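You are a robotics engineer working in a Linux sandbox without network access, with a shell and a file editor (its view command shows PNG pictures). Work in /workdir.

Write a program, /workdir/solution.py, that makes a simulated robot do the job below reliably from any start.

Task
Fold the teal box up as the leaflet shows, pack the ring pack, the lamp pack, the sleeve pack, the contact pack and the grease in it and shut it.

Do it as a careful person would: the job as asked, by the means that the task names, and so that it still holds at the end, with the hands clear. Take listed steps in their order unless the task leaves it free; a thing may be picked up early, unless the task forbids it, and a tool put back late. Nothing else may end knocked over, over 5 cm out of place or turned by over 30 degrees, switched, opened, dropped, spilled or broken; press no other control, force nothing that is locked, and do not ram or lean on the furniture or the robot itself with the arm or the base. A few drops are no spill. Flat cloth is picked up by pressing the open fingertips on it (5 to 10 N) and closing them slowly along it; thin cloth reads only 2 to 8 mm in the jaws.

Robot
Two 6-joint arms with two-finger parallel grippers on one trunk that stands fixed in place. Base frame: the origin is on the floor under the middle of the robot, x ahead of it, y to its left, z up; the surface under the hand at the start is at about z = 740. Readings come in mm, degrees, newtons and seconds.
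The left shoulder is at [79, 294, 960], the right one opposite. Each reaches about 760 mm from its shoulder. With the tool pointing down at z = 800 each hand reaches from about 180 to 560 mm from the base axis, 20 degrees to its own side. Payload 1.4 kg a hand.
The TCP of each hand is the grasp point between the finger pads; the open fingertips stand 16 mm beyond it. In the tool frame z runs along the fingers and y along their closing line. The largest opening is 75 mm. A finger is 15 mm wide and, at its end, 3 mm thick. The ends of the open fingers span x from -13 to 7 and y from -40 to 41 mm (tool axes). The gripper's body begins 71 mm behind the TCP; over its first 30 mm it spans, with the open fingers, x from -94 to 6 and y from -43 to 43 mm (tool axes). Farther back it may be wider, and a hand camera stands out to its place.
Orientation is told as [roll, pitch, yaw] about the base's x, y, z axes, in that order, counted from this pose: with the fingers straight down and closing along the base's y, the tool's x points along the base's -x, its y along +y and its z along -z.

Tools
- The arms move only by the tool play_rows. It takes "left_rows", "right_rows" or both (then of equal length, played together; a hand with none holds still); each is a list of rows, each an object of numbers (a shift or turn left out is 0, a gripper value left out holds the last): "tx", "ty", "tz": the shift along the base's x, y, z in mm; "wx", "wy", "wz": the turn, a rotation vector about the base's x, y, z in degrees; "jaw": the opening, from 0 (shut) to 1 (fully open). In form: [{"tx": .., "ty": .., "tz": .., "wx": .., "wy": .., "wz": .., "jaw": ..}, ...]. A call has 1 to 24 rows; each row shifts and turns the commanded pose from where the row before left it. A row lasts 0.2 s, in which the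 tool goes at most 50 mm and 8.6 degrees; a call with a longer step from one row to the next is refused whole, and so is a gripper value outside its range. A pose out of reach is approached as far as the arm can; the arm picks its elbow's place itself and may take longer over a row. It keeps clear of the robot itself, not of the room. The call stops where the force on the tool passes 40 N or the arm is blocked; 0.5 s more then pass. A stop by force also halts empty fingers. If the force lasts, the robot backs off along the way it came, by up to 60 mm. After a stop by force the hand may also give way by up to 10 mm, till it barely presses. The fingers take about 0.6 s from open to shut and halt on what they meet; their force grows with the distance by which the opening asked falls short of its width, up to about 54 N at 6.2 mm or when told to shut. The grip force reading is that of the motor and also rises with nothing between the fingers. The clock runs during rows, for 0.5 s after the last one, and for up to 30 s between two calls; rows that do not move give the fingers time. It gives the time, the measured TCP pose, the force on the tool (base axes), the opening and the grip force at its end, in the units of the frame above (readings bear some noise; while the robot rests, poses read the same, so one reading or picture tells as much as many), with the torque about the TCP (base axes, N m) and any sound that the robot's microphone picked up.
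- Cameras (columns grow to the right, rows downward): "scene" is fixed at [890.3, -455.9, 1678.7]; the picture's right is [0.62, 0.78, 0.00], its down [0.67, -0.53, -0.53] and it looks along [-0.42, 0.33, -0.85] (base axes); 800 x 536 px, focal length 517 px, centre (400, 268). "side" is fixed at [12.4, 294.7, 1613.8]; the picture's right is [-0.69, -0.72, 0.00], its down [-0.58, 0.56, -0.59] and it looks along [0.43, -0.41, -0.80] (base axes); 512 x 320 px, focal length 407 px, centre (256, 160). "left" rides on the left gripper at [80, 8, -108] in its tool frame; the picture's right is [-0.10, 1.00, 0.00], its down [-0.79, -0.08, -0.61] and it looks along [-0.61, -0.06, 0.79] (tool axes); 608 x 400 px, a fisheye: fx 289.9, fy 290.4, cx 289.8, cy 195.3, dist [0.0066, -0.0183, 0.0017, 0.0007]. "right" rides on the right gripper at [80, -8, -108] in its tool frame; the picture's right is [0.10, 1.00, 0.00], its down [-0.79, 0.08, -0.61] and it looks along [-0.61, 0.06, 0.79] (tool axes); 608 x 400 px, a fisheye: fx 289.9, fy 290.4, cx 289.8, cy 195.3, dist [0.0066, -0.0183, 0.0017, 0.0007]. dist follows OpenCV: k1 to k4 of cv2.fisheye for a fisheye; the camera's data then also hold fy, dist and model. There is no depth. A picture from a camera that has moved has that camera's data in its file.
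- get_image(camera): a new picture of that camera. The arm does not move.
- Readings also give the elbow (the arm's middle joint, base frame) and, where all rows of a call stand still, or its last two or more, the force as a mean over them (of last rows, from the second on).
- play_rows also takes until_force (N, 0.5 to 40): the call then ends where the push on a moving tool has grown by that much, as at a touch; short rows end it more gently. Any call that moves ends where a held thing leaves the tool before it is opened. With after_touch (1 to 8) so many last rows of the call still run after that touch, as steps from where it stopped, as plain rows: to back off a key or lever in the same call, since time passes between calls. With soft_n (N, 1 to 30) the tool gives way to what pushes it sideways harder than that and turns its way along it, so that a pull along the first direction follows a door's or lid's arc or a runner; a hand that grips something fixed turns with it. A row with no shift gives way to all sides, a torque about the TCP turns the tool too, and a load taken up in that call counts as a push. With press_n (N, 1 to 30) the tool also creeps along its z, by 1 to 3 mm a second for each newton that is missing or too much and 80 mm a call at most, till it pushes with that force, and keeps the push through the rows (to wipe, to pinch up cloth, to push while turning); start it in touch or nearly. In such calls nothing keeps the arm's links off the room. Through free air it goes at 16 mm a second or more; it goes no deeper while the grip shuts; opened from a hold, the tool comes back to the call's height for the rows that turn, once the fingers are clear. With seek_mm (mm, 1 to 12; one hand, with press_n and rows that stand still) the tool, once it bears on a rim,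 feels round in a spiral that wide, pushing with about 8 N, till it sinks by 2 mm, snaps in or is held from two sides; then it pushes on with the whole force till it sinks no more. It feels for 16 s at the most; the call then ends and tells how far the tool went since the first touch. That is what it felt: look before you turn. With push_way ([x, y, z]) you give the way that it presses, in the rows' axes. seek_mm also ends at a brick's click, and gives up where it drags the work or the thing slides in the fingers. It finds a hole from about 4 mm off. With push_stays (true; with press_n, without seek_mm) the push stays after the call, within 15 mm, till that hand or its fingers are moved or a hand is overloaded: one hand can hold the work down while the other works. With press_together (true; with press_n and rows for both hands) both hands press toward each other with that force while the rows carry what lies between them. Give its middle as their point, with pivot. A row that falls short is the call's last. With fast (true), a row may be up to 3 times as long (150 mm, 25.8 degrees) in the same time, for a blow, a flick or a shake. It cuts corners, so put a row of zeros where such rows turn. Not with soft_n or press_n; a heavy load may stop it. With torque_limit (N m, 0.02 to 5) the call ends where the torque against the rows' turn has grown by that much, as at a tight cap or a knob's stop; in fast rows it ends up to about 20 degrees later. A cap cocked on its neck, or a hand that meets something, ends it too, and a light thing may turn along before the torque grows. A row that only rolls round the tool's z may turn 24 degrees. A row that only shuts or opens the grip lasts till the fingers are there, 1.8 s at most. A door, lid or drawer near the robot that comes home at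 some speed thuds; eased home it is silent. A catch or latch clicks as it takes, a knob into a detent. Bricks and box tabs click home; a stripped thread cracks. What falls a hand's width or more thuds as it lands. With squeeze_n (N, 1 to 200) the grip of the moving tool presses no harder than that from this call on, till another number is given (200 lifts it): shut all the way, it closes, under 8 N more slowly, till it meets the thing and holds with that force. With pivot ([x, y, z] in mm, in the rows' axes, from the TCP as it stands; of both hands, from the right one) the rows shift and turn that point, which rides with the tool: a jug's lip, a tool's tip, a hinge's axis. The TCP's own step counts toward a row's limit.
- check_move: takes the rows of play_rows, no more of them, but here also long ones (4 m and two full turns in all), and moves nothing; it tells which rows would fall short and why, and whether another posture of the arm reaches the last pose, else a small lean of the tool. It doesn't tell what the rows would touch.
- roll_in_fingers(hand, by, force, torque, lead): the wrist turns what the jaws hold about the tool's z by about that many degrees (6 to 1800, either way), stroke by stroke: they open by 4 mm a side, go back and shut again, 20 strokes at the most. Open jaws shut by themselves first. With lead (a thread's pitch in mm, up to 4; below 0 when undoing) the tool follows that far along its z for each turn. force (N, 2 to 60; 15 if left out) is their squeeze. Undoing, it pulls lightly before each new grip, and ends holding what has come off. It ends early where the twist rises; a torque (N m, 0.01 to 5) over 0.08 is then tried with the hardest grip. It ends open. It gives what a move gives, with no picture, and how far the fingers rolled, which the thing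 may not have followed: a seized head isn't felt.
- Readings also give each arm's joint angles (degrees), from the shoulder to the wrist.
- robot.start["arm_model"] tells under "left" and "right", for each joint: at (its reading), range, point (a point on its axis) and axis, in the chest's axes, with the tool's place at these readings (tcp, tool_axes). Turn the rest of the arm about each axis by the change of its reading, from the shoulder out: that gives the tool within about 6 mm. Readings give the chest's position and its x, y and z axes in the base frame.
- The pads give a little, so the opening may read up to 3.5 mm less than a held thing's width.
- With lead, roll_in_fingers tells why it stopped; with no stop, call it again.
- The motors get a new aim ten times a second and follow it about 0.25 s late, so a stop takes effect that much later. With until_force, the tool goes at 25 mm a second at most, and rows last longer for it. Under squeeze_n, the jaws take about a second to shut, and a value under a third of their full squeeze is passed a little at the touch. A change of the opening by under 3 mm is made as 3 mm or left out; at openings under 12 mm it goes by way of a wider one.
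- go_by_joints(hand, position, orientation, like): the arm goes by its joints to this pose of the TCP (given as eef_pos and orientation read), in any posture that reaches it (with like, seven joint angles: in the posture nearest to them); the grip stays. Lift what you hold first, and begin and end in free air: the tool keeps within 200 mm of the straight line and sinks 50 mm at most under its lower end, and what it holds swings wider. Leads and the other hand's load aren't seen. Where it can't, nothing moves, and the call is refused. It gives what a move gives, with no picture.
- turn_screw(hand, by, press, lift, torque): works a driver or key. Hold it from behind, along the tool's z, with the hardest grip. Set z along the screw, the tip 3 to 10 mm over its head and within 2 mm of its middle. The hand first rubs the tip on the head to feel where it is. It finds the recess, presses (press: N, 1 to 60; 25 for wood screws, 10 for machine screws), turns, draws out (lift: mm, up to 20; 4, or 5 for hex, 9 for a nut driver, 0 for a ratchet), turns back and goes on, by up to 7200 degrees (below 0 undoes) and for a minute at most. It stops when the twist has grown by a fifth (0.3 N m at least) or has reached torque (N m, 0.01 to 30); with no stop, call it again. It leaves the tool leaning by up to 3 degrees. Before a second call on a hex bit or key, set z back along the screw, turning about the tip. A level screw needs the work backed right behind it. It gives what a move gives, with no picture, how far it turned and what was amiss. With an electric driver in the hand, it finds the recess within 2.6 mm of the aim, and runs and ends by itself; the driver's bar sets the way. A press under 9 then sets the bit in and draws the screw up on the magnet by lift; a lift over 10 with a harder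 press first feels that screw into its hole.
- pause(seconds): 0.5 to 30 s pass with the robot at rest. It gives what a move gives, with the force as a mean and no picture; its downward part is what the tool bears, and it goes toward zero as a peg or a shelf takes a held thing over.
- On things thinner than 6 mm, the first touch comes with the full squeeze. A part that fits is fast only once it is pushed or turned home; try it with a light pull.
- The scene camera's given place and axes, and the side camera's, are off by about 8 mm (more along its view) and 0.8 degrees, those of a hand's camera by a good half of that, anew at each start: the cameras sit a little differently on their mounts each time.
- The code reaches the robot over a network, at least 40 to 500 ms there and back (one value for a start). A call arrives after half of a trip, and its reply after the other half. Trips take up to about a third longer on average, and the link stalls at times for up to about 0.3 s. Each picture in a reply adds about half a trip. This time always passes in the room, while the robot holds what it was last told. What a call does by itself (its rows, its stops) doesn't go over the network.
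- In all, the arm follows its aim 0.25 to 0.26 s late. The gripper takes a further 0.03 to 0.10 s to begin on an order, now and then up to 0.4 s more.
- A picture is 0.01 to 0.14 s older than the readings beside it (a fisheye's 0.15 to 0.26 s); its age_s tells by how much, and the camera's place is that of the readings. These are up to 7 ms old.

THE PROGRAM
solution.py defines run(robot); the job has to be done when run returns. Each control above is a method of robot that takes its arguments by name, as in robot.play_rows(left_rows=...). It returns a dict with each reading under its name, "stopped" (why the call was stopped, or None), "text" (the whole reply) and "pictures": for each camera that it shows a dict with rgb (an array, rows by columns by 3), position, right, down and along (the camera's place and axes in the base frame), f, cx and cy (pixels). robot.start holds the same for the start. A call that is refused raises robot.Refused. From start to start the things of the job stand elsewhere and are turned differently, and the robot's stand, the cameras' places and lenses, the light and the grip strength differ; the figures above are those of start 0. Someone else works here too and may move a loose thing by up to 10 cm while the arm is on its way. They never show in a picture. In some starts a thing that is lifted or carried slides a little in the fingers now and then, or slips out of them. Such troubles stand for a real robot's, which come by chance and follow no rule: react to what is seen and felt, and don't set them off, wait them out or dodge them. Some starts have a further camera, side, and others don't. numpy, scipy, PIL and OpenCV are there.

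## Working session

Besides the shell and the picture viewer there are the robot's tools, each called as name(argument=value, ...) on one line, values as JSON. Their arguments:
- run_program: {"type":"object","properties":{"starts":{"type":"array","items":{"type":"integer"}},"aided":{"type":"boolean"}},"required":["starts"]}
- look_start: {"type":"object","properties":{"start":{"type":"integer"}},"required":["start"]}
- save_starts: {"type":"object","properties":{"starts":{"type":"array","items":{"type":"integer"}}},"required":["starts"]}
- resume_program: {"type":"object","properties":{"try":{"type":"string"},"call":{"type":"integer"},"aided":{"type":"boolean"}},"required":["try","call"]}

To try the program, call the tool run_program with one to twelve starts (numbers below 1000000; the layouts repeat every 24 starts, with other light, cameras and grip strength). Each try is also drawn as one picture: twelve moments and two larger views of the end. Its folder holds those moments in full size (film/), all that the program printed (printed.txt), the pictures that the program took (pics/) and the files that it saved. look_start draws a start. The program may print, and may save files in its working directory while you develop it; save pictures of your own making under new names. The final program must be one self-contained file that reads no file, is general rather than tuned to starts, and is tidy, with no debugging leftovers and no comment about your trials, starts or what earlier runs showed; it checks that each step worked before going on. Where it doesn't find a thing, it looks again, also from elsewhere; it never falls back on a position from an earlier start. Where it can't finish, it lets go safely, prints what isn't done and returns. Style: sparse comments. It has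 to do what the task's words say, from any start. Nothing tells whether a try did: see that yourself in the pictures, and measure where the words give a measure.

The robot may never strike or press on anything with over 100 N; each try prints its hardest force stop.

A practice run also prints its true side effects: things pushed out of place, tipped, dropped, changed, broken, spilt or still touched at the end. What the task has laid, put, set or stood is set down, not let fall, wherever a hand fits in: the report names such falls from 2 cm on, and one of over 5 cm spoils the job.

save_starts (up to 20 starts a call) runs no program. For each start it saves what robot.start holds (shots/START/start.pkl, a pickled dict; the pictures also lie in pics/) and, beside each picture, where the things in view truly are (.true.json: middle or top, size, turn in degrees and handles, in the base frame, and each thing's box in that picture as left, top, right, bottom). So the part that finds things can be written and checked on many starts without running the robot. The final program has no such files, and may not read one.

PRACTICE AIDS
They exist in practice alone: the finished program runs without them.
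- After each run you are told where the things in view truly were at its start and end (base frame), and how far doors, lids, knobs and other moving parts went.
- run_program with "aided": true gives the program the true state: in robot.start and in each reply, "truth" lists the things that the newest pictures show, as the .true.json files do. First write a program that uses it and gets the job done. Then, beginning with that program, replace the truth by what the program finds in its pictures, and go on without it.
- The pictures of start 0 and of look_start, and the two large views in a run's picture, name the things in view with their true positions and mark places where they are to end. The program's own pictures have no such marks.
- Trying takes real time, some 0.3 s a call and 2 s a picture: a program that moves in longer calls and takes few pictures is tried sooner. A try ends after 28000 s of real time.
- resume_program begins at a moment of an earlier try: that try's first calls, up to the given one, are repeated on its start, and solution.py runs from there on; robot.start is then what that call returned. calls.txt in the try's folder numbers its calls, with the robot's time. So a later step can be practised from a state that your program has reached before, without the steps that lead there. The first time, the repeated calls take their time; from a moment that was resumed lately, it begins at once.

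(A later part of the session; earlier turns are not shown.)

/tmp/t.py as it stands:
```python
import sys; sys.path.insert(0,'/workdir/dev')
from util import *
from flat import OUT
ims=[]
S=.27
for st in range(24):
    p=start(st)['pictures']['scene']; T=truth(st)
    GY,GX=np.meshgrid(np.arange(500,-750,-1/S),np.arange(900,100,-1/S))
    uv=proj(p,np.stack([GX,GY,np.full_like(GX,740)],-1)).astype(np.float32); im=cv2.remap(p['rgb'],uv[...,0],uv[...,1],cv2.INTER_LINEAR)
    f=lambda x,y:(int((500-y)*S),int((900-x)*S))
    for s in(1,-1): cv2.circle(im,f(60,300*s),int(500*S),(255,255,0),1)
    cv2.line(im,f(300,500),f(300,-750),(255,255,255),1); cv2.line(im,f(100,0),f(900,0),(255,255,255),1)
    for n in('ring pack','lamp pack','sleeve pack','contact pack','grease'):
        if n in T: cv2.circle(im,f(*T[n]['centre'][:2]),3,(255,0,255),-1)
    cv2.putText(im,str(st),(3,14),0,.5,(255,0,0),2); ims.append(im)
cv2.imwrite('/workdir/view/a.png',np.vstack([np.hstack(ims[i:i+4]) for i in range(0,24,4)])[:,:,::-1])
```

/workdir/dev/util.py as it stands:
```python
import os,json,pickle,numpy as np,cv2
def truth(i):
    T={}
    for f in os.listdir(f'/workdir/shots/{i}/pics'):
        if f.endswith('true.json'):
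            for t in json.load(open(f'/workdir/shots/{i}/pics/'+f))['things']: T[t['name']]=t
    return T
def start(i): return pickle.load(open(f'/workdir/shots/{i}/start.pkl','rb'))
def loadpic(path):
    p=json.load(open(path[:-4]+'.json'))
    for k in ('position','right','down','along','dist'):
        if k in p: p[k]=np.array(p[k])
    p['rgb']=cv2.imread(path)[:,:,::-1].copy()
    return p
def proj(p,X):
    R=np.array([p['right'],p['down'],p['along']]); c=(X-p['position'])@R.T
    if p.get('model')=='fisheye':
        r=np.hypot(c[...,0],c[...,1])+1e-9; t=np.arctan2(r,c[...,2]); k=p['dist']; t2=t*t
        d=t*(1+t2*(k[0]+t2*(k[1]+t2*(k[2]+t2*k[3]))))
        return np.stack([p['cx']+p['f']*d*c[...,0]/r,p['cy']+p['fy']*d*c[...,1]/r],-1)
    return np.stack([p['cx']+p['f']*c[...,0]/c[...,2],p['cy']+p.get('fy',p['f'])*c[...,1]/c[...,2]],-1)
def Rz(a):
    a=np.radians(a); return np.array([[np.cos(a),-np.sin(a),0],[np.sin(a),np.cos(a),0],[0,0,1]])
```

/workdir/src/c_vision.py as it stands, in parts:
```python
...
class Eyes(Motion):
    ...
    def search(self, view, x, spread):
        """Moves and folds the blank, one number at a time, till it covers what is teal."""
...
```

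```bash
cd /workdir; sed -n 1,56p runs/081_start308/out.txt | cut -c1-220; grep -n "ri=\|gr=\|la=\|sl=\|co=" runs/081_start308/out.txt | sed -n 1,400p | awk -F: '$1>56 && $1<393' | cut -c1-220
```

```text
 fit None ok 259/1 e[7. -9.4 -0.4] 
#1 survey t=4 l[341 -217 201] e[1 0 1] F[1 -1 -1] o75/0 r[118 159 191] e[-1 2 1] F[2 0 -1] o75/0 | 555,-210,158 ri=700,116,750 la=499,70,751 sl=434,150,750 co=321,166,749 gr=360,-12,750
 fit left ok 211/5 e[2.7 -4.5 -0.3] 
 fit right ok 218/2 e[-1.4 -4.1 -0.6] 
#4 survey t=7 l[268 -241 157] e[2 0 -3] F[-2 1 -1] o75/0 r[9 119 221] e[1 2 1] F[1 1 0] o75/0 | 
 fit left ok 235/4 e[-2. -3.6 -0.6] 
 fit right ok 173/2 e[0.1 -1.6 -0.4] 
#7 survey t=13 l[248 -245 221] e[0 2 1] F[0 0 0] o75/0 r[64 143 158] e[1 0 -2] F[-3 -1 0] o75/0 | 
 fit left ok 194/5 e[0.1 -0.6 -0.1] 
 fit right ok 166/17 e[-0.1 -0.5 -0.2] 
#10 survey t=16 l[174 -276 187] e[1 1 -3] F[-2 -1 1] o75/0 r[-10 116 192] e[1 2 2] F[2 1 0] o75/0 | 
 fit left ok 93/2 e[0.2 -0.7 -0.1] 
 fit right ok 158/3 e[0.5 -0.6 -0.1] 
 fit left ok 119/0 e[0.2 -0.6 -0.1] 
 fit right ok 236/4 e[0.2 -0.5 -0.2] 
#13 park t=23 r[156 290 189] e[-2 0 -1] F[-4 -1 0] o75/0 | 
edge (np.float64(-0.21999999999999986), 270) goods {'ri': array([ 2, -1,  0]), 'la': array([ 0, -2,  2]), 'sl': array([1, 2, 2]), 'co': array([-2,  1,  0]), 'gr': array([1, 1, 0])}
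== 1 clearing the table after #13 real 1
#14 take_up t=25 l[247 -290 93] e[-2 0 3] F[0 0 2] o75/0 | 
#15 take_up t=27 l[249 -289 41] e[0 1 3] F[-1 0 1] o75/0 | 
  find sleeve pack (array([434., 151.,  74.]), array([0, 1, 0]))
#17 take_up t=28 l[250 -289 37] e[0 0 3] F[-1 0 1] o75/0 | 
#18 take_up t=29 l[250 -289 15] e[0 1 -1] F[0 0 0] o75/0 | 
#19 take_up t=30 l[249 -289 6] e[-1 0 -1] F[1 0 2] o75/0 | 
#20 take_up t=34 l[250 -289 5] e[0 0 -2] F[-6 1 0] o35/16 | sl=433,150,750
#21 carry_to t=37 l[252 -289 44] e[2 0 -3] F[2 0 -1] o35/16 | sl=431,151,789
#22 carry_to t=40 l[263 -320 41] e[1 1 -2] F[-5 -1 -1] o35/16 | sl=432,185,786t1
#23 carry_to t=41 l[262 -321 34] e[0 0 3] F[-5 0 0] o35/16 | sl=433,185,779
#24 carry_to t=43 l[262 -321 4] e[0 0 1] F[7 1 3] o35/16 | sl=433,185,750
#25 carry_to t=45 l[263 -321 99] e[1 0 -6] F[0 0 -2] o45/0 | 
#26 take_up t=48 l[157 -239 92] e[-1 -2 2] F[9 -1 0] o75/0 | 
#27 take_up t=50 l[157 -239 42] e[-1 -2 4] F[-1 0 0] o75/0 | 
  find lamp pack (array([496.,  69.,  67.]), array([-3, -1, -1]))
#29 take_up t=52 l[163 -239 33] e[2 -2 -1] F[-2 0 0] o75/0 | 
#30 take_up t=53 l[157 -237 22] e[-4 0 6] F[1 0 1] o75/0 | 
#31 take_up t=53 l[158 -236 12] e[-3 1 5] F[1 0 1] o75/0 | 
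#32 take_up t=54 l[159 -237 7] e[-2 1 6] F[0 0 0] o75/0 | 
#33 take_up t=58 l[160 -237 3] e[-1 0 2] F[3 0 1] o39/16 | la=498,70,751
#34 carry_to t=60 l[163 -237 41] e[3 1 -4] F[8 -1 -1] o39/16 | la=495,72,788t1
#35 carry_to t=62 l[175 -287 36] e[3 1 -6] F[5 -1 -1] o39/16 | la=501,119,783t1
#36 carry_to t=63 l[172 -286 32] e[-1 2 2] F[2 -1 0] o39/16 | la=504,118,780t1
#37 carry_to t=65 l[173 -288 3] e[0 0 1] F[7 0 2] o39/16 | la=504,120,751
#38 carry_to t=68 l[176 -290 96] e[3 -3 -9] F[0 1 -1] o49/0 | 
#39 take_up t=71 l[256 -113 87] e[0 -1 -3] F[-8 3 0] o75/0 | 
#40 take_up t=73 l[257 -113 40] e[0 -1 2] F[0 0 1] o75/0 | 
  find grease (array([355., -14.,  -2.]), array([-5, -2,  0]))
#42 take_up t=75 l[259 -108 37] e[-1 -1 3] F[0 -1 0] o75/0 | 
#43 take_up t=76 l[262 -106 15] e[1 0 -1] F[3 -1 1] o75/0 | 
#44 take_up t=76 l[261 -106 6] e[0 0 -1] F[1 -1 1] o75/0 | 
#45 take_up t=80 l[262 -105 5] e[2 1 -2] F[-3 1 0] o48/16 | gr=355,-10,751
#46 carry_to t=82 l[264 -105 43] e[2 0 -4] F[1 0 -1] o48/17 | gr=354,-10,789
#47 carry_to t=85 l[104 -353 43] e[2 1 1] F[10 2 1] o48/16 | gr=589,154,793t15
#48 carry_to t=86 l[103 -352 33] e[1 2 3] F[-1 0 1] o48/16 | gr=590,154,783t15
#49 carry_to t=87 l[102 -354 6] e[0 0 3] F[0 0 0] o48/16 | gr=592,155,756t14
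#50 carry_to t=90 l[104 -355 96] e[2 -1 -9] F[0 1 -4] o58/0 | gr=592,156,751
== 2 raising the near side after #50 real 5
```

View /workdir/runs/081_start308/film.png

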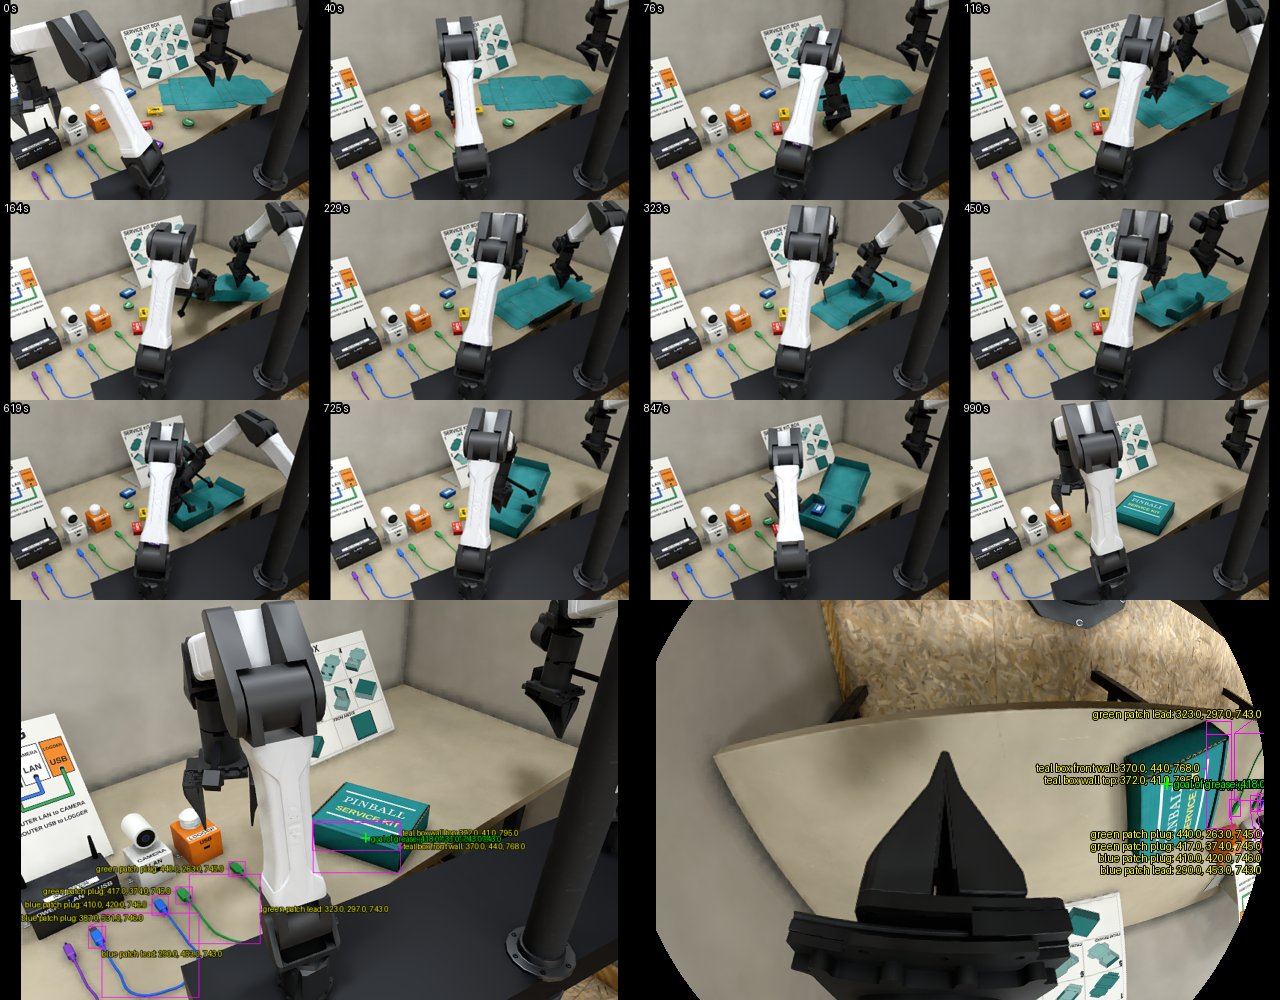

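```bash
cd /workdir; python3 - <<'E'
import glob,re,collections
H=collections.defaultdict(list)
for f in sorted(glob.glob('runs/0[78]*_start*/out.txt')):
    L=open(f).read().split('\n'); step=''
    for i,l in enumerate(L):
        if l.startswith('=='): step=l
        m=re.search(r'carry_to .* l\[(-?\d+) (-?\d+) (-?\d+)\] e\[(-?\d+) (-?\d+) (-?\d+)\].* o(\d+)/0',l)
        if m:
            p=re.search(r'carry_to .* l\[(-?\d+) (-?\d+) (-?\d+)\] e\[(-?\d+) (-?\d+) (-?\d+)\]',L[i-1])
            if p:
                x,y=int(p[1]),int(p[2]); k='tray' if 'packing' in step and abs(x)<90 and abs(y)<80 else 'table'
                H[k].append(int(p[6]))
                if int(p[6])>6: print(f[5:-8],k,L[i-1][:150])
for k in H: print(k,sorted(collections.Counter(H[k]).items()))
E
```

```text
074_start1 table #83 carry_to t=167 l[-136 -530 15] e[-10 6 10] F[0 0 4] o31/16 | co=417,212,752t5
075_start12 table #379 carry_to t=691 l[-285 -98 9] e[-5 4 7] F[7 -6 2] o39/16 | la=615,200,755t7
075_start12 tray #392 carry_to t=714 l[1 -23 20] e[0 5 8] F[0 -2 4] o39/16 | gr=383,-84,753 la=393,-9,756t4
075_start14 tray #320 carry_to t=613 l[-46 42 16] e[2 0 10] F[-1 1 3] o46/16 | ri=460,-51,762t17
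075_start15 tray #402 carry_to t=791 l[1 -28 27] e[0 0 11] F[1 -1 7] o38/16 | gr=380,-83,753 la=386,2,762t15
075_start32 tray #277 carry_to t=550 l[-46 37 13] e[2 -5 9] F[2 0 7] o47/16 | 398,-25,207 ri=457,-42,761t14
075_start32 tray #337 carry_to t=648 l[-1 -27 16] e[-2 1 12] F[0 0 5] o39/16 | gr=376,-81,753 la=387,-2,754
076_start0 tray #361 carry_to t=812 l[46 41 17] e[0 1 12] F[0 -2 3] o48/16 | gr=364,-96,754t1
076_start0 tray #410 carry_to t=902 l[0 -28 14] e[-1 3 9] F[0 -1 5] o39/16 | gr=365,-96,753 la=372,-16,758t7
076_start16 tray #351 carry_to t=703 l[56 -32 13] e[-1 0 7] F[-2 2 5] o31/16 | gr=372,-75,753 co=330,-18,752t1
076_start6 table #61 carry_to t=114 l[49 -424 17] e[-7 0 13] F[2 1 3] o39/17 | la=614,132,757t10
076_start6 tray #414 carry_to t=884 l[2 -30 17] e[1 1 12] F[1 -1 7] o39/16 | ri=444,-39,753 gr=361,-87,753 sl=418,25,753 la=368,-4,761t13
076_start7 tray #289 carry_to t=639 l[-50 41 17] e[-2 4 10] F[0 -1 1] o47/16 | ri=461,-41,760t13
076_start7 tray #353 carry_to t=750 l[0 -31 15] e[-1 0 7] F[0 -2 2] o39/16 | la=382,-7,757t6
077_start0 tray #322 carry_to t=712 l[1 -27 15] e[0 4 10] F[-3 3 3] o39/17 | la=394,-2,758t6
077_start0 tray #369 carry_to t=798 l[46 40 12] e[0 0 7] F[0 -1 3] o48/17 | gr=386,-81,753
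077_start20 tray #338 carry_to t=647 l[-50 39 16] e[-2 2 8] F[2 -2 2] o47/16 | 403,-20,208 B=38 ri=467,-33,756t6
077_start22 tray #308 carry_to t=612 l[-49 38 11] e[-1 1 7] F[1 0 3] o47/16 | ri=461,-39,757t6
077_start3 tray #297 carry_to t=608 l[-49 37 13] e[-1 0 7] F[0 1 3] o46/16 | ri=462,-32,756t5
077_start3 tray #314 carry_to t=634 l[0 -27 19] e[-1 4 12] F[2 -3 6] o39/16 | 403,-24,208 la=390,-1,761t13
077_start3 tray #378 carry_to t=743 l[44 40 14] e[-2 0 8] F[0 2 2] o48/17 | gr=382,-77,754
077_start9 tray #287 carry_to t=531 l[-49 37 14] e[-1 0 7] F[0 -1 4] o46/16 | ri=458,-33,756t5
079_start241 table #60 carry_to t=119 l[-227 -346 10] e[-3 3 7] F[1 -1 2] o31/16 | co=570,76,756t12
079_start241 tray #383 carry_to t=818 l[59 -30 17] e[2 2 9] F[0 -2 1] o31/16 | ri=461,-28,753 co=338,-23,755t6
079_start254 tray #362 carry_to t=671 l[-58 -30 15] e[-2 4 10] F[1 -1 5] o35/16 | 400,-28,208 ri=461,-40,753 la=385,2,754 sl=436,24,759t11
079_start259 tray #314 carry_to t=695 l[-49 37 13] e[-1 0 7] F[1 0 3] o47/16 | ri=467,-30,757t6
079_start264 tray #313 carry_to t=666 l[0 -28 11] e[-1 3 7] F[1 -3 4] o39/17 | la=392,1,757t5
079_start267 tray #318 carry_to t=685 l[-48 36 15] e[0 -1 7] F[1 0 2] o46/18 | B=39 ri=457,-36,756t5
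079_start267 tray #335 carry_to t=714 l[-1 -24 23] e[-2 7 14] F[0 -3 6] o39/17 | la=388,-1,761t12
079_start270 table #50 carry_to t=93 l[63 -428 14] e[-5 0 10] F[1 0 3] o39/17 | la=605,138,759t14
079_start270 tray #369 carry_to t=771 l[0 -29 15] e[-1 2 7] F[0 -2 6] o39/16 | la=389,-3,757t5
079_start270 tray #385 carry_to t=798 l[-56 -35 13] e[0 -1 7] F[2 -3 3] o35/16 | sl=435,31,753
079_start271 tray #277 carry_to t=528 l[-49 40 15] e[-1 3 10] F[2 -5 3] o47/16 | ri=468,-33,760t13
081_start241 table #49 carry_to t=96 l[-231 -343 8] e[-2 3 7] F[0 -1 1] o31/17 | co=574,77,756t12
081_start241 table #61 carry_to t=120 l[66 -474 16] e[0 -1 12] F[0 -4 15] o39/16 | la=251,90,751
081_start241 tray #385 carry_to t=810 l[56 -29 21] e[-1 3 11] F[1 0 4] o31/16 | 406,-26,209 ri=469,-35,753 la=389,0,754 sl=437,33,753 co=343,-29,758t11
081_start255 table #48 carry_to t=82 l[-94 -430 10] e[-4 1 7] F[1 -1 3] o47/17 | ri=594,171,756t9
081_start255 tray #320 carry_to t=638 l[-1 -27 15] e[-2 4 10] F[2 -6 7] o39/17 | la=388,-3,761t12
081_start259 table #49 carry_to t=94 l[178 -379 12] e[0 0 10] F[1 -3 12] o31/16 | co=265,103,749
081_start308 table #393 carry_to t=777 l[-209 -115 10] e[-12 11 14] F[4 -4 6] o47/16 | ri=533,182,762t20 sl=424,186,750 gr=487,192,758t20
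081_start308 tray #449 carry_to t=858 l[2 -28 20] e[1 3 12] F[2 -9 6] o39/16 | 404,-23,210 ri=462,-29,753 la=393,-3,765t17
table [(-5, 2), (-1, 4), (0, 10), (1, 53), (2, 49), (3, 20), (4, 13), (5, 8), (6, 4), (7, 4), (10, 3), (12, 1), (13, 1), (14, 1)]
tray [(0, 2), (1, 19), (2, 39), (3, 33), (4, 31), (5, 22), (6, 17), (7, 11), (8, 3), (9, 3), (10, 6), (11, 2), (12, 5), (14, 1)]
```

```bash
cd /workdir; for s in 299 311; do echo "--- $s"; awk '/^== 10/,/^== 11/' runs/081_start$s/out.txt | cut -c1-200 | grep -v "park\|restate" | head -75; done
```

```text
--- 299
== 10 rolling the front wall over after #198 real 26
#199 rise t=378 r[1 63 105] e[2 -1 -5] F[0 0 -2] o0/37 | 
#200 look t=380 r[109 39 176] e[-2 1 1] F[-4 1 1] o0/38 | 
 fit right ok 216/1 e[-0.7 -0.2 -0.3] RFe:50/74 RBe:60/67
#202 roll_front t=383 l[30 -252 106] e[0 -2 -4] F[2 1 0] o0/40 r[118 61 101] e[-1 0 2] F[0 0 1] o45/0 | 
#203 roll_front t=384 l[31 -242 48] e[1 -2 3] F[0 -1 4] o0/40 r[104 34 32] e[-2 -1 3] F[1 1 2] o45/0 | 
#204 roll_front t=386 r[104 35 32] e[-2 0 3] F[-1 1 1] o2/52 | 439,-206,189 
#205 roll_front t=388 r[108 38 54] e[2 0 -1] F[0 -2 -2] o2/52 | 434,-207,189 t5 z759 R=79
#206 roll_front t=390 l[30 -184 12] e[0 -4 2] F[2 -1 0] o0/40 | 
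#207 roll_front t=393 l[31 -184 14] e[1 -6 -6] F[-1 0 -2] o0/40 r[115 36 28] e[5 1 0] F[2 0 20] o2/52 | 435,-205,189 t1 z744 I=4 R=74 F=8 T=4
#208 roll_front t=396 l[32 -110 89] e[2 -6 -3] F[2 -5 0] o0/40 | 435,-205,189 RFe=83 I=6 R=73 F=71 T=7 LFe=81
#209 roll_front t=398 r[104 34 31] e[2 -1 1] F[1 0 17] o2/52 | 435,-206,189 RFe=88 R=90
#210 roll_front t=401 l[32 -46 71] e[2 -6 3] F[0 -2 6] o54/0 | RFe=90 I=14 F=90 T=59 L=78 LFe=112
FAULT mid
rolling the front wall over: injected
#211 let_go t=402 l[31 -74 67] e[-1 -1 3] F[-1 0 2] o54/0 | I=11 T=60 LFe=110
#212 let_go t=404 l[41 -89 103] e[-3 -7 -7] F[4 -8 -1] o75/0 | RFe=87 I=1 F=52 T=30 LFe=78
#213 let_go t=405 r[103 33 32] e[0 -1 2] F[1 1 0] o2/52 | F=53
#214 let_go t=408 r[103 45 108] e[0 0 -2] F[-1 0 0] o75/0 | RFe=85 R=86 L=77
#219 look t=417 r[70 121 175] e[1 -1 0] F[1 0 0] o75/0 | 
 fit right ok 207/0 e[-0.8 -0.5 -0.5] RBe:60/67
#222 look t=422 l[52 -115 176] e[0 -1 1] F[1 -3 0] o75/0 | LFe=76
 fit left ok 308/0 e[-1.7 -1. -0.4] RFe:1/84 I:11/1 RBe:57/67 T:17/30 LFe:67/76
#225 look t=429 l[63 -78 177] e[0 1 2] F[1 -3 -1] o75/0 | 
 fit left ok 214/3 e[0.3 -1.1 -1. ] RFe:1/84 I:109/1 RBe:52/67 T:79/30 LFe:68/76
#227 look t=431 r[111 41 172] e[-1 1 -3] F[-1 1 0] o75/0 | 
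 fit right ok 207/0 e[-0.4 -0.1 -0.7] RFe:14/84 I:14/1 RBe:52/67 T:20/30 LFe:68/76
#229 roll_front t=435 l[30 -250 107] e[0 0 -3] F[-1 1 0] o0/40 r[117 60 99] e[-1 0 1] F[-3 0 1] o45/0 | 
#230 roll_front t=436 l[31 -242 47] e[1 -2 2] F[-1 -2 2] o0/40 r[105 36 30] e[-1 1 1] F[0 1 2] o45/0 | 
#231 roll_front t=438 r[106 36 29] e[0 1 0] F[0 0 1] o2/52 | 434,-206,189 RFe=78 R=80 F=47
#232 roll_front t=440 l[31 -181 12] e[1 -1 2] F[0 -1 2] o0/40 | 
#233 roll_front t=443 l[32 -180 17] e[2 -2 -3] F[1 0 0] o0/40 r[115 37 26] e[5 2 -2] F[0 1 17] o2/52 | 432,-207,188 RFe=74 R=72
#234 roll_front t=446 l[29 -100 98] e[-1 4 6] F[3 -6 0] o0/40 | RFe=81 F=66 T=33 LFe=81
#235 roll_front t=448 r[106 37 28] e[4 2 -2] F[1 -1 15] o2/52 | RFe=88 R=90
#236 roll_front t=451 l[32 -65 58] e[2 -25 -10] F[0 -6 6] o57/1 | RFe=87 I=2 F=47 T=34 L=73 LFe=72
#237 turn_inner_wall_down t=452 l[35 -73 28] e[5 -33 -19] F[0 -1 4] o55/0 | RFe=86 I=4 F=39 T=39 L=72 LFe=66
rolling the front wall over: the front wall fell back
#238 let_go t=453 l[35 -102 27] e[-1 -2 1] F[0 2 1] o54/1 | I=3 F=40 T=37 L=71
#239 let_go t=456 l[48 -107 104] e[1 -3 -6] F[3 -9 -2] o75/0 | I=1 F=41 T=30
#240 let_go t=457 r[105 36 29] e[-1 -1 1] F[0 -1 1] o2/52 | 
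#241 let_go t=460 r[106 48 107] e[1 0 -3] F[-3 -1 -2] o75/0 | RFe=82 R=86
#246 look t=469 r[70 121 176] e[1 -1 1] F[0 0 0] o75/0 | 
 fit right ok 191/0 e[-1.8 -1.1 -0.1] RBe:52/67
#249 look t=474 l[53 -113 176] e[1 1 1] F[0 -2 0] o75/0 | 
 fit left ok 336/3 e[-2.6 -1.6 0.1] RFe:13/82 RBe:50/67
#252 look t=481 l[65 -81 175] e[3 -2 0] F[3 -5 -2] o75/0 | 
 fit left ok 195/3 e[1. -3.1 -0.6] RFe:13/82 I:100/1 RBe:55/67 F:93/41 T:109/30
#254 look t=482 l[57 -151 171] e[0 0 -4] F[0 1 0] o75/0 | 
 fit left ok 213/10 e[-1.4 -3.2 0.3] RFe:5/82 I:115/1 RBe:60/67 F:94/41 T:123/30
#256 take_wall t=485 l[60 -83 98] e[-1 0 1] F[2 -4 0] o44/0 | 
#257 take_wall t=487 l[27 -84 27] e[2 -1 1] F[2 -5 0] o44/0 | 
#258 take_wall t=489 l[27 -82 28] e[2 1 2] F[-1 1 1] o1/52 | 432,-208,188 RFe=93
rolling the front wall over: missed the front wall
#259 let_go t=490 l[27 -82 28] e[0 0 0] F[0 3 0] o1/52 | 
#260 let_go t=492 l[42 -86 103] e[-1 -4 -7] F[1 -4 -3] o1/53 | 413,-204,190 t18 z784 R=69
#261 let_go t=493 r[161 189 191] e[0 0 0] F[0 0 0] o75/0 | 
#262 let_go t=495 r[161 188 191] e[0 0 0] F[-1 1 0] o75/0 | 413,-204,190 t17 z785 
#267 look t=502 r[68 120 174] e[-1 -1 -1] F[1 0 -1] o75/0 | 
 fit right BAD 14/205 e[117.6 -452.2 12.3] RFe:5/104 I:115/1 RBe:60/67 R:90/67 F:94/41 T:123/30
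#269 look t=504 r[30 97 176] e[0 0 1] F[3 0 0] o75/0 | 
 fit right BAD 21/15 e[117.6 -452.2 12.3] RFe:5/104 I:115/1 RBe:60/67 R:90/67 F:94/41 T:123/30
#271 look t=506 r[110 72 173] e[-1 2 -2] F[0 1 0] o75/0 | 
 fit right BAD 61/104 e[117.6 -452.2 12.3] RFe:5/104 I:115/1 RBe:60/67 R:90/67 F:94/41 T:123/30
#273 let_go t=508 l[25 -521 189] e[0 0 0] F[0 0 0] o1/52 | 
#274 let_go t=509 l[26 -521 189] e[0 0 0] F[0 0 -1] o1/52 | 
#275 let_go t=510 r[110 73 173] e[-1 0 0] F[1 0 1] o75/0 | 
#276 let_go t=512 r[110 73 173] e[0 0 0] F[1 0 0] o75/0 | 
Not done: rolling the front wall over (lost sight of the box), and all that comes after it.
--- 311
== 10 rolling the front wall over after #166 real 26
#167 rise t=377 r[5 64 107] e[2 -1 -3] F[1 -2 -2] o0/46 | 
#168 look t=379 r[111 37 174] e[0 0 -1] F[2 0 -1] o0/46 | 
 fit right ok 217/0 e[1.6 -1.6 0.4] RFe:51/74
#170 roll_front t=383 l[30 -248 108] e[0 2 -2] F[-1 1 0] o0/46 r[119 60 100] e[1 0 1] F[-1 1 3] o45/0 | 
#171 roll_front t=385 l[31 -241 47] e[1 -1 2] F[-1 -1 2] o0/46 r[106 35 31] e[0 0 2] F[-1 2 1] o45/0 | 
#172 roll_front t=387 r[106 36 30] e[0 1 1] F[1 0 0] o2/60 | 437,-209,189 R=80 LFe=61
#173 roll_front t=389 r[108 39 52] e[2 1 -3] F[-2 0 -1] o2/59 | 434,-210,189 t5 z759 R=79
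#174 roll_front t=391 l[30 -181 11] e[0 -1 1] F[2 -2 2] o0/46 | 434,-210,190 t5 z759 
#175 roll_front t=395 l[30 -181 13] e[0 -3 -7] F[-2 1 -3] o0/46 r[114 36 28] e[4 1 0] F[0 0 16] o2/60 | 436,-209,189 t2 z744 I=4 R=74 T=5 F=9
#176 roll_front t=398 l[32 -109 90] e[2 -5 -3] F[3 -7 -2] o0/46 | 436,-209,189 RFe=83 I=6 R=72 T=7 F=71 LFe=82
#177 roll_front t=401 r[104 36 29] e[2 1 0] F[2 0 16] o2/60 | 436,-210,189 RFe=89 I=5 R=90 T=6 F=72
#178 roll_front t=403 l[34 -45 70] e[4 -5 2] F[4 -12 6] o54/0 | RFe=90 I=14 T=63 F=91 LFe=110 L=81
FAULT mid
rolling the front wall over: injected
#179 let_go t=405 l[33 -74 67] e[-1 -1 4] F[-1 0 2] o57/0 | I=10 T=64 F=90 LFe=107
#180 let_go t=407 l[44 -85 104] e[-2 -4 -6] F[0 -2 -1] o75/0 | RFe=87 I=1 T=33 F=53 LFe=80
#181 let_go t=409 r[103 36 30] e[0 0 1] F[2 0 0] o2/60 | RFe=88
#182 let_go t=412 r[106 49 108] e[2 1 -2] F[-1 1 -2] o75/0 | RFe=85 R=87 L=80
#187 look t=423 r[68 122 175] e[-1 2 0] F[1 0 1] o75/0 | 
 fit right ok 190/0 e[-0.1 -1.4 0.2] 
#190 look t=429 l[52 -113 177] e[2 1 2] F[1 -1 -1] o75/0 | F=48 LFe=78
 fit left ok 343/4 e[-0.2 -2.6 0.4] RFe:64/84 I:15/1 T:18/33 LFe:68/78
#193 look t=437 l[62 -81 176] e[2 -1 1] F[1 -3 -1] o75/0 | L=79
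 fit left ok 201/3 e[2.1 -2.9 -0.1] RFe:64/84 I:70/1 T:62/33 LFe:69/78
#195 look t=440 r[113 37 175] e[2 0 0] F[-1 0 0] o75/0 | 
 fit right ok 194/1 e[1.3 -1.3 0.3] RFe:64/84 LFe:69/78
#197 roll_front t=444 l[31 -250 107] e[1 0 -3] F[-1 0 -2] o0/46 r[120 59 98] e[1 -1 0] F[4 -1 0] o45/0 | 
#198 roll_front t=446 l[30 -240 46] e[0 0 1] F[0 -2 1] o0/46 r[106 35 31] e[0 0 2] F[2 0 2] o45/0 | 
#199 roll_front t=448 r[106 35 31] e[0 0 2] F[0 0 1] o2/60 | 434,-210,189 RFe=78 R=80
#200 roll_front t=450 l[31 -181 12] e[1 -1 2] F[1 -2 2] o0/46 | 
#201 roll_front t=453 l[31 -180 17] e[1 -2 -3] F[-1 1 -2] o0/46 r[114 35 28] e[4 0 0] F[2 0 16] o2/60 | 434,-211,189 RFe=74 R=72
#202 roll_front t=457 l[29 -98 101] e[-1 7 9] F[2 -3 0] o0/46 | RFe=81 T=36 F=66 LFe=82
#203 roll_front t=459 r[103 36 30] e[2 1 1] F[2 -1 16] o2/60 | RFe=88 R=90
#204 roll_front t=462 l[30 -56 69] e[0 -16 1] F[0 -4 7] o57/2 | I=2 T=40 F=59 LFe=79 L=75
#205 turn_inner_wall_down t=464 l[34 -76 26] e[4 -35 -22] F[1 -5 4] o54/1 | RFe=85 I=4 T=44 F=35 LFe=63 L=73
rolling the front wall over: the front wall fell back
#206 let_go t=466 l[33 -105 25] e[-1 -2 1] F[0 1 1] o54/0 | T=43
#207 let_go t=468 l[48 -108 103] e[2 -1 -7] F[0 -3 -2] o75/0 | RFe=86 I=1 T=33 F=39 LFe=65
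#208 let_go t=470 r[102 35 31] e[-1 -1 1] F[-4 1 2] o2/60 | 434,-210,189 
#209 let_go t=473 r[104 46 109] e[1 -1 -1] F[4 0 -1] o75/0 | RFe=82 R=86
#214 look t=484 r[69 119 176] e[1 -1 1] F[0 -1 0] o75/0 | 
 fit right ok 188/1 e[-0.2 -2.3 0.4] 
#217 look t=490 l[49 -116 178] e[-1 -1 3] F[0 -1 0] o75/0 | 
 fit left ok 354/2 e[-1.4 -2.8 0.5] RFe:63/82 RBe:56/66
#220 look t=498 l[63 -81 175] e[3 -1 0] F[0 -1 0] o75/0 | L=71
 fit left ok 200/5 e[1.8 -3.1 -0. ] RFe:63/82 I:118/1 T:107/33 F:102/39
#222 look t=500 l[55 -153 173] e[1 0 -2] F[-2 2 1] o75/0 | 
 fit left ok 226/9 e[-0.2 -4. 0.7] RFe:61/82 I:143/1 T:126/33 F:87/39
#224 take_wall t=504 l[81 -83 99] e[0 0 2] F[3 -12 -2] o44/0 | 
#225 take_wall t=506 l[45 -83 30] e[0 0 4] F[3 -11 0] o44/0 | 
#226 take_wall t=508 l[45 -83 30] e[0 0 4] F[0 -1 1] o2/60 | 434,-213,189 RFe=90
rolling the front wall over: the inner wall is not down
#227 let_go t=509 l[45 -83 31] e[0 0 1] F[2 -5 0] o2/60 | 
#228 let_go t=512 l[62 -86 100] e[1 -3 -10] F[3 -7 -2] o75/0 | 432,-205,189 RFe=81 F=37 LFe=64
#229 let_go t=513 r[167 182 188] e[0 1 0] F[-2 0 1] o75/0 | 
#230 let_go t=515 r[167 182 188] e[0 0 0] F[-2 0 0] o75/0 | 
#235 look t=524 r[68 119 177] e[0 0 2] F[-1 1 1] o75/0 | 
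 fit right ok 175/0 e[-2.8 -1.5 0.2] 
#238 look t=530 l[50 -117 179] e[0 -2 4] F[1 -3 0] o75/0 | 
 fit left ok 310/18 e[-1.5 -2.9 0.1] RFe:58/81 I:123/1 T:249/33 F:52/37 LFe:71/64
#241 look t=538 l[59 -81 176] e[-1 -1 1] F[0 -1 1] o75/0 | 
 fit left ok 219/8 e[0.5 -1.2 -0.3] RFe:58/81 I:108/1 T:81/33 F:44/37 LFe:71/64
#243 look t=541 r[77 40 174] e[1 0 -1] F[2 0 -1] o75/0 | 
 fit right ok 216/0 e[0.8 -1.8 -0. ] RFe:58/81 I:26/1 T:9/33 LFe:71/64
#245 roll_front t=545 l[29 -249 107] e[-1 1 -3] F[-1 0 0] o0/45 r[120 60 97] e[1 -1 -1] F[3 -1 -1] o45/0 | 
#246 roll_front t=547 l[30 -241 46] e[0 -1 1] F[3 -3 3] o0/44 r[105 34 31] e[-1 -1 2] F[-2 2 0] o45/0 | 
#247 roll_front t=549 r[105 34 30] e[-1 -1 1] F[-1 0 1] o2/60 | 431,-205,189 RFe=74 R=80
#248 roll_front t=551 l[30 -181 10] e[0 -1 0] F[1 -2 1] o0/45 | 
#249 roll_front t=554 l[30 -179 17] e[0 -1 -3] F[-1 1 -1] o0/45 r[115 35 27] e[5 0 -1] F[-1 -1 16] o2/60 | 430,-206,188 R=72
#250 roll_front t=557 l[28 -100 99] e[-2 5 7] F[6 -8 1] o0/45 | RFe=81 T=36 F=66 LFe=79
#251 roll_front t=560 r[103 35 30] e[1 0 0] F[2 -2 14] o2/60 | 430,-206,189 RFe=88 R=90
#252 roll_front t=563 l[31 -58 68] e[1 -18 0] F[1 -6 6] o57/1 | I=2 T=38 F=58 LFe=76 L=70
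#253 turn_inner_wall_down t=565 l[34 -76 26] e[4 -36 -22] F[-1 -1 3] o54/1 | RFe=86 I=4 T=45 F=34 LFe=62 L=69
rolling the front wall over: the front wall fell back
```

```bash
cd /workdir; for r in 075 076 077 079 081; do echo "== $r: $(ls -d runs/${r}_* | wc -l) starts"; grep -H "^[a-z].*: \|^Not done" runs/${r}_*/out.txt | grep -v "edge" | sed 's/runs.//; s/.out.txt//' | cut -c1-150; done; echo; grep -H "" runs/078_*/printed.txt | cut -c1-170
```

```text
== 075: 6 starts
075_start12:rolling the front wall over: a pose was out of reach
075_start15:rolling the front wall over: a pose was out of reach
== 076: 10 starts
076_start13:raising the back wall: stopped in row 8 (left hand): the force on the tool passed its limit at 40 N (the readings are from after the stop)
076_start13:packing the grease: a pose was out of reach
076_start13:packing the grease: a pose was out of reach
076_start13:Not done: packing the grease (it failed every time), and all that comes after it.
076_start18:rolling the front wall over: the inner wall is not down
076_start18:rolling the front wall over: the inner wall is not down
076_start18:rolling the front wall over: the blank could not be slid into place
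076_start18:Not done: rolling the front wall over (it failed every time), and all that comes after it.
076_start19:rolling the front wall over: a pose was out of reach
076_start19:rolling the front wall over: the inner wall is not down
076_start19:rolling the front wall over: the inner wall is not down
076_start19:Not done: rolling the front wall over (it failed every time), and all that comes after it.
076_start22:rolling the front wall over: the inner wall is not down
076_start22:rolling the front wall over: the inner wall is not down
076_start22:rolling the front wall over: the front wall fell back
076_start22:Not done: rolling the front wall over (it failed every time), and all that comes after it.
== 077: 12 starts
077_start0:shutting the lid: a pose was out of reach
077_start0:Not done: shutting the lid (it failed every time), and all that comes after it.
077_start1:clearing the table: a pose was out of reach
077_start1:clearing the table: a pose was out of reach
077_start1:clearing the table: a pose was out of reach
077_start1:clearing the table: a pose was out of reach
077_start1:clearing the table: a pose was out of reach
077_start1:Not done: clearing the table (it failed every time), and all that comes after it.
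077_start18:rolling the front wall over: injected
077_start18:rolling the front wall over: a pose was out of reach
077_start18:rolling the front wall over: a pose was out of reach
077_start18:Not done: rolling the front wall over (it failed every time), and all that comes after it.
077_start19:rolling the front wall over: injected
077_start19:rolling the front wall over: a pose was out of reach
077_start19:rolling the front wall over: a pose was out of reach
077_start19:Not done: rolling the front wall over (it failed every time), and all that comes after it.
077_start22:shutting the lid: a pose was out of reach
077_start22:Not done: shutting the lid (it failed every time), and all that comes after it.
== 079: 10 starts
079_start255:clearing the table: a pose was out of reach
079_start255:clearing the table: a pose was out of reach
079_start255:clearing the table: a pose was out of reach
079_start255:clearing the table: a pose was out of reach
079_start255:clearing the table: a pose was out of reach
079_start255:Not done: clearing the table (it failed every time), and all that comes after it.
079_start259:packing the grease: the grease could not be picked up
079_start259:packing the grease: the grease could not be picked up
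079_start259:packing the grease: the grease could not be picked up
079_start259:Not done: packing the grease (it failed every time), and all that comes after it.
079_start267:rolling the front wall over: injected
== 081: 12 starts
081_start297:rolling the front wall over: injected
081_start297:Not done: bending the near wing (it failed every time), and all that comes after it.
081_start298:rolling the front wall over: injected
081_start299:rolling the front wall over: injected
081_start299:rolling the front wall over: the front wall fell back
081_start299:rolling the front wall over: missed the front wall
081_start299:Not done: rolling the front wall over (lost sight of the box), and all that comes after it.
081_start304:rolling the front wall over: injected
081_start305:rolling the front wall over: injected
081_start308:rolling the front wall over: injected
081_start308:rolling the front wall over: the front wall fell back
081_start308:packing the ring pack: a pose was out of reach
081_start309:rolling the front wall over: injected
081_start311:rolling the front wall over: injected
081_start311:rolling the front wall over: the front wall fell back
081_start311:rolling the front wall over: the inner wall is not down
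081_start311:rolling the front wall over: the front wall fell back
081_start311:rolling the front wall over: the front wall fell back
081_start311:Not done: rolling the front wall over (it failed every time), and all that comes after it.

runs/078_start241/printed.txt:packing the sleeve pack: the sleeve pack could not be picked up
runs/078_start241/printed.txt:packing the sleeve pack: the sleeve pack could not be picked up
runs/078_start241/printed.txt:packing the sleeve pack: the sleeve pack could not be picked up
runs/078_start241/printed.txt:Not done: packing the sleeve pack (it failed every time), and all that comes after it.
runs/078_start250/printed.txt:packing the grease: a pose was out of reach
runs/078_start254/printed.txt:shutting the lid: a pose was out of reach
runs/078_start254/printed.txt:shutting the lid: a pose was out of reach
runs/078_start254/printed.txt:shutting the lid: a pose was out of reach
runs/078_start254/printed.txt:shutting the lid: a pose was out of reach
runs/078_start254/printed.txt:Not done: shutting the lid (it failed every time), and all that comes after it.
runs/078_start255/printed.txt:clearing the table: a pose was out of reach
runs/078_start255/printed.txt:clearing the table: a pose was out of reach
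runs/078_start255/printed.txt:clearing the table: a pose was out of reach
runs/078_start255/printed.txt:clearing the table: a pose was out of reach
runs/078_start255/printed.txt:clearing the table: a pose was out of reach
runs/078_start255/printed.txt:Not done: clearing the table (it failed every time), and all that comes after it.
runs/078_start259/printed.txt:rolling the front wall over: stopped in row 3 (left hand): the force on the tool passed its limit at 40 N (the readings are from after the s
runs/078_start259/printed.txt:rolling the front wall over: the front wall fell back
runs/078_start259/printed.txt:rolling the front wall over: the front wall fell back
runs/078_start259/printed.txt:Not done: rolling the front wall over (it failed every time), and all that comes after it.
```

```bash
cd /workdir; sed -n 1,60p dev/t.py
```

```text
import build,geom,time,sys,pickle
exec(geom.src()); np.set_printoptions(precision=1,suppress=True)
G=geom.checked(Job,globals())
def new(cal='cal80'):
    g=G()
    for h,x in pickle.load(open(f'/workdir/dev/cache/{cal}.pkl','rb')).items(): g.arms[h].errors=x; g.state[SLOT[h]]=x; g.resync(h)
    g.doing=''; return g
if __name__=='__main__':
    for cal in sys.argv[1:] or ['cal80']:
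        print(cal); g=new(cal); g.put(500,-250,170); t=time.time()
        g.fold_tray(); print(g.robot.t); g.fold_lid(); g.persist('shut',g.shut); print(g.robot.t,time.time()-t)
```

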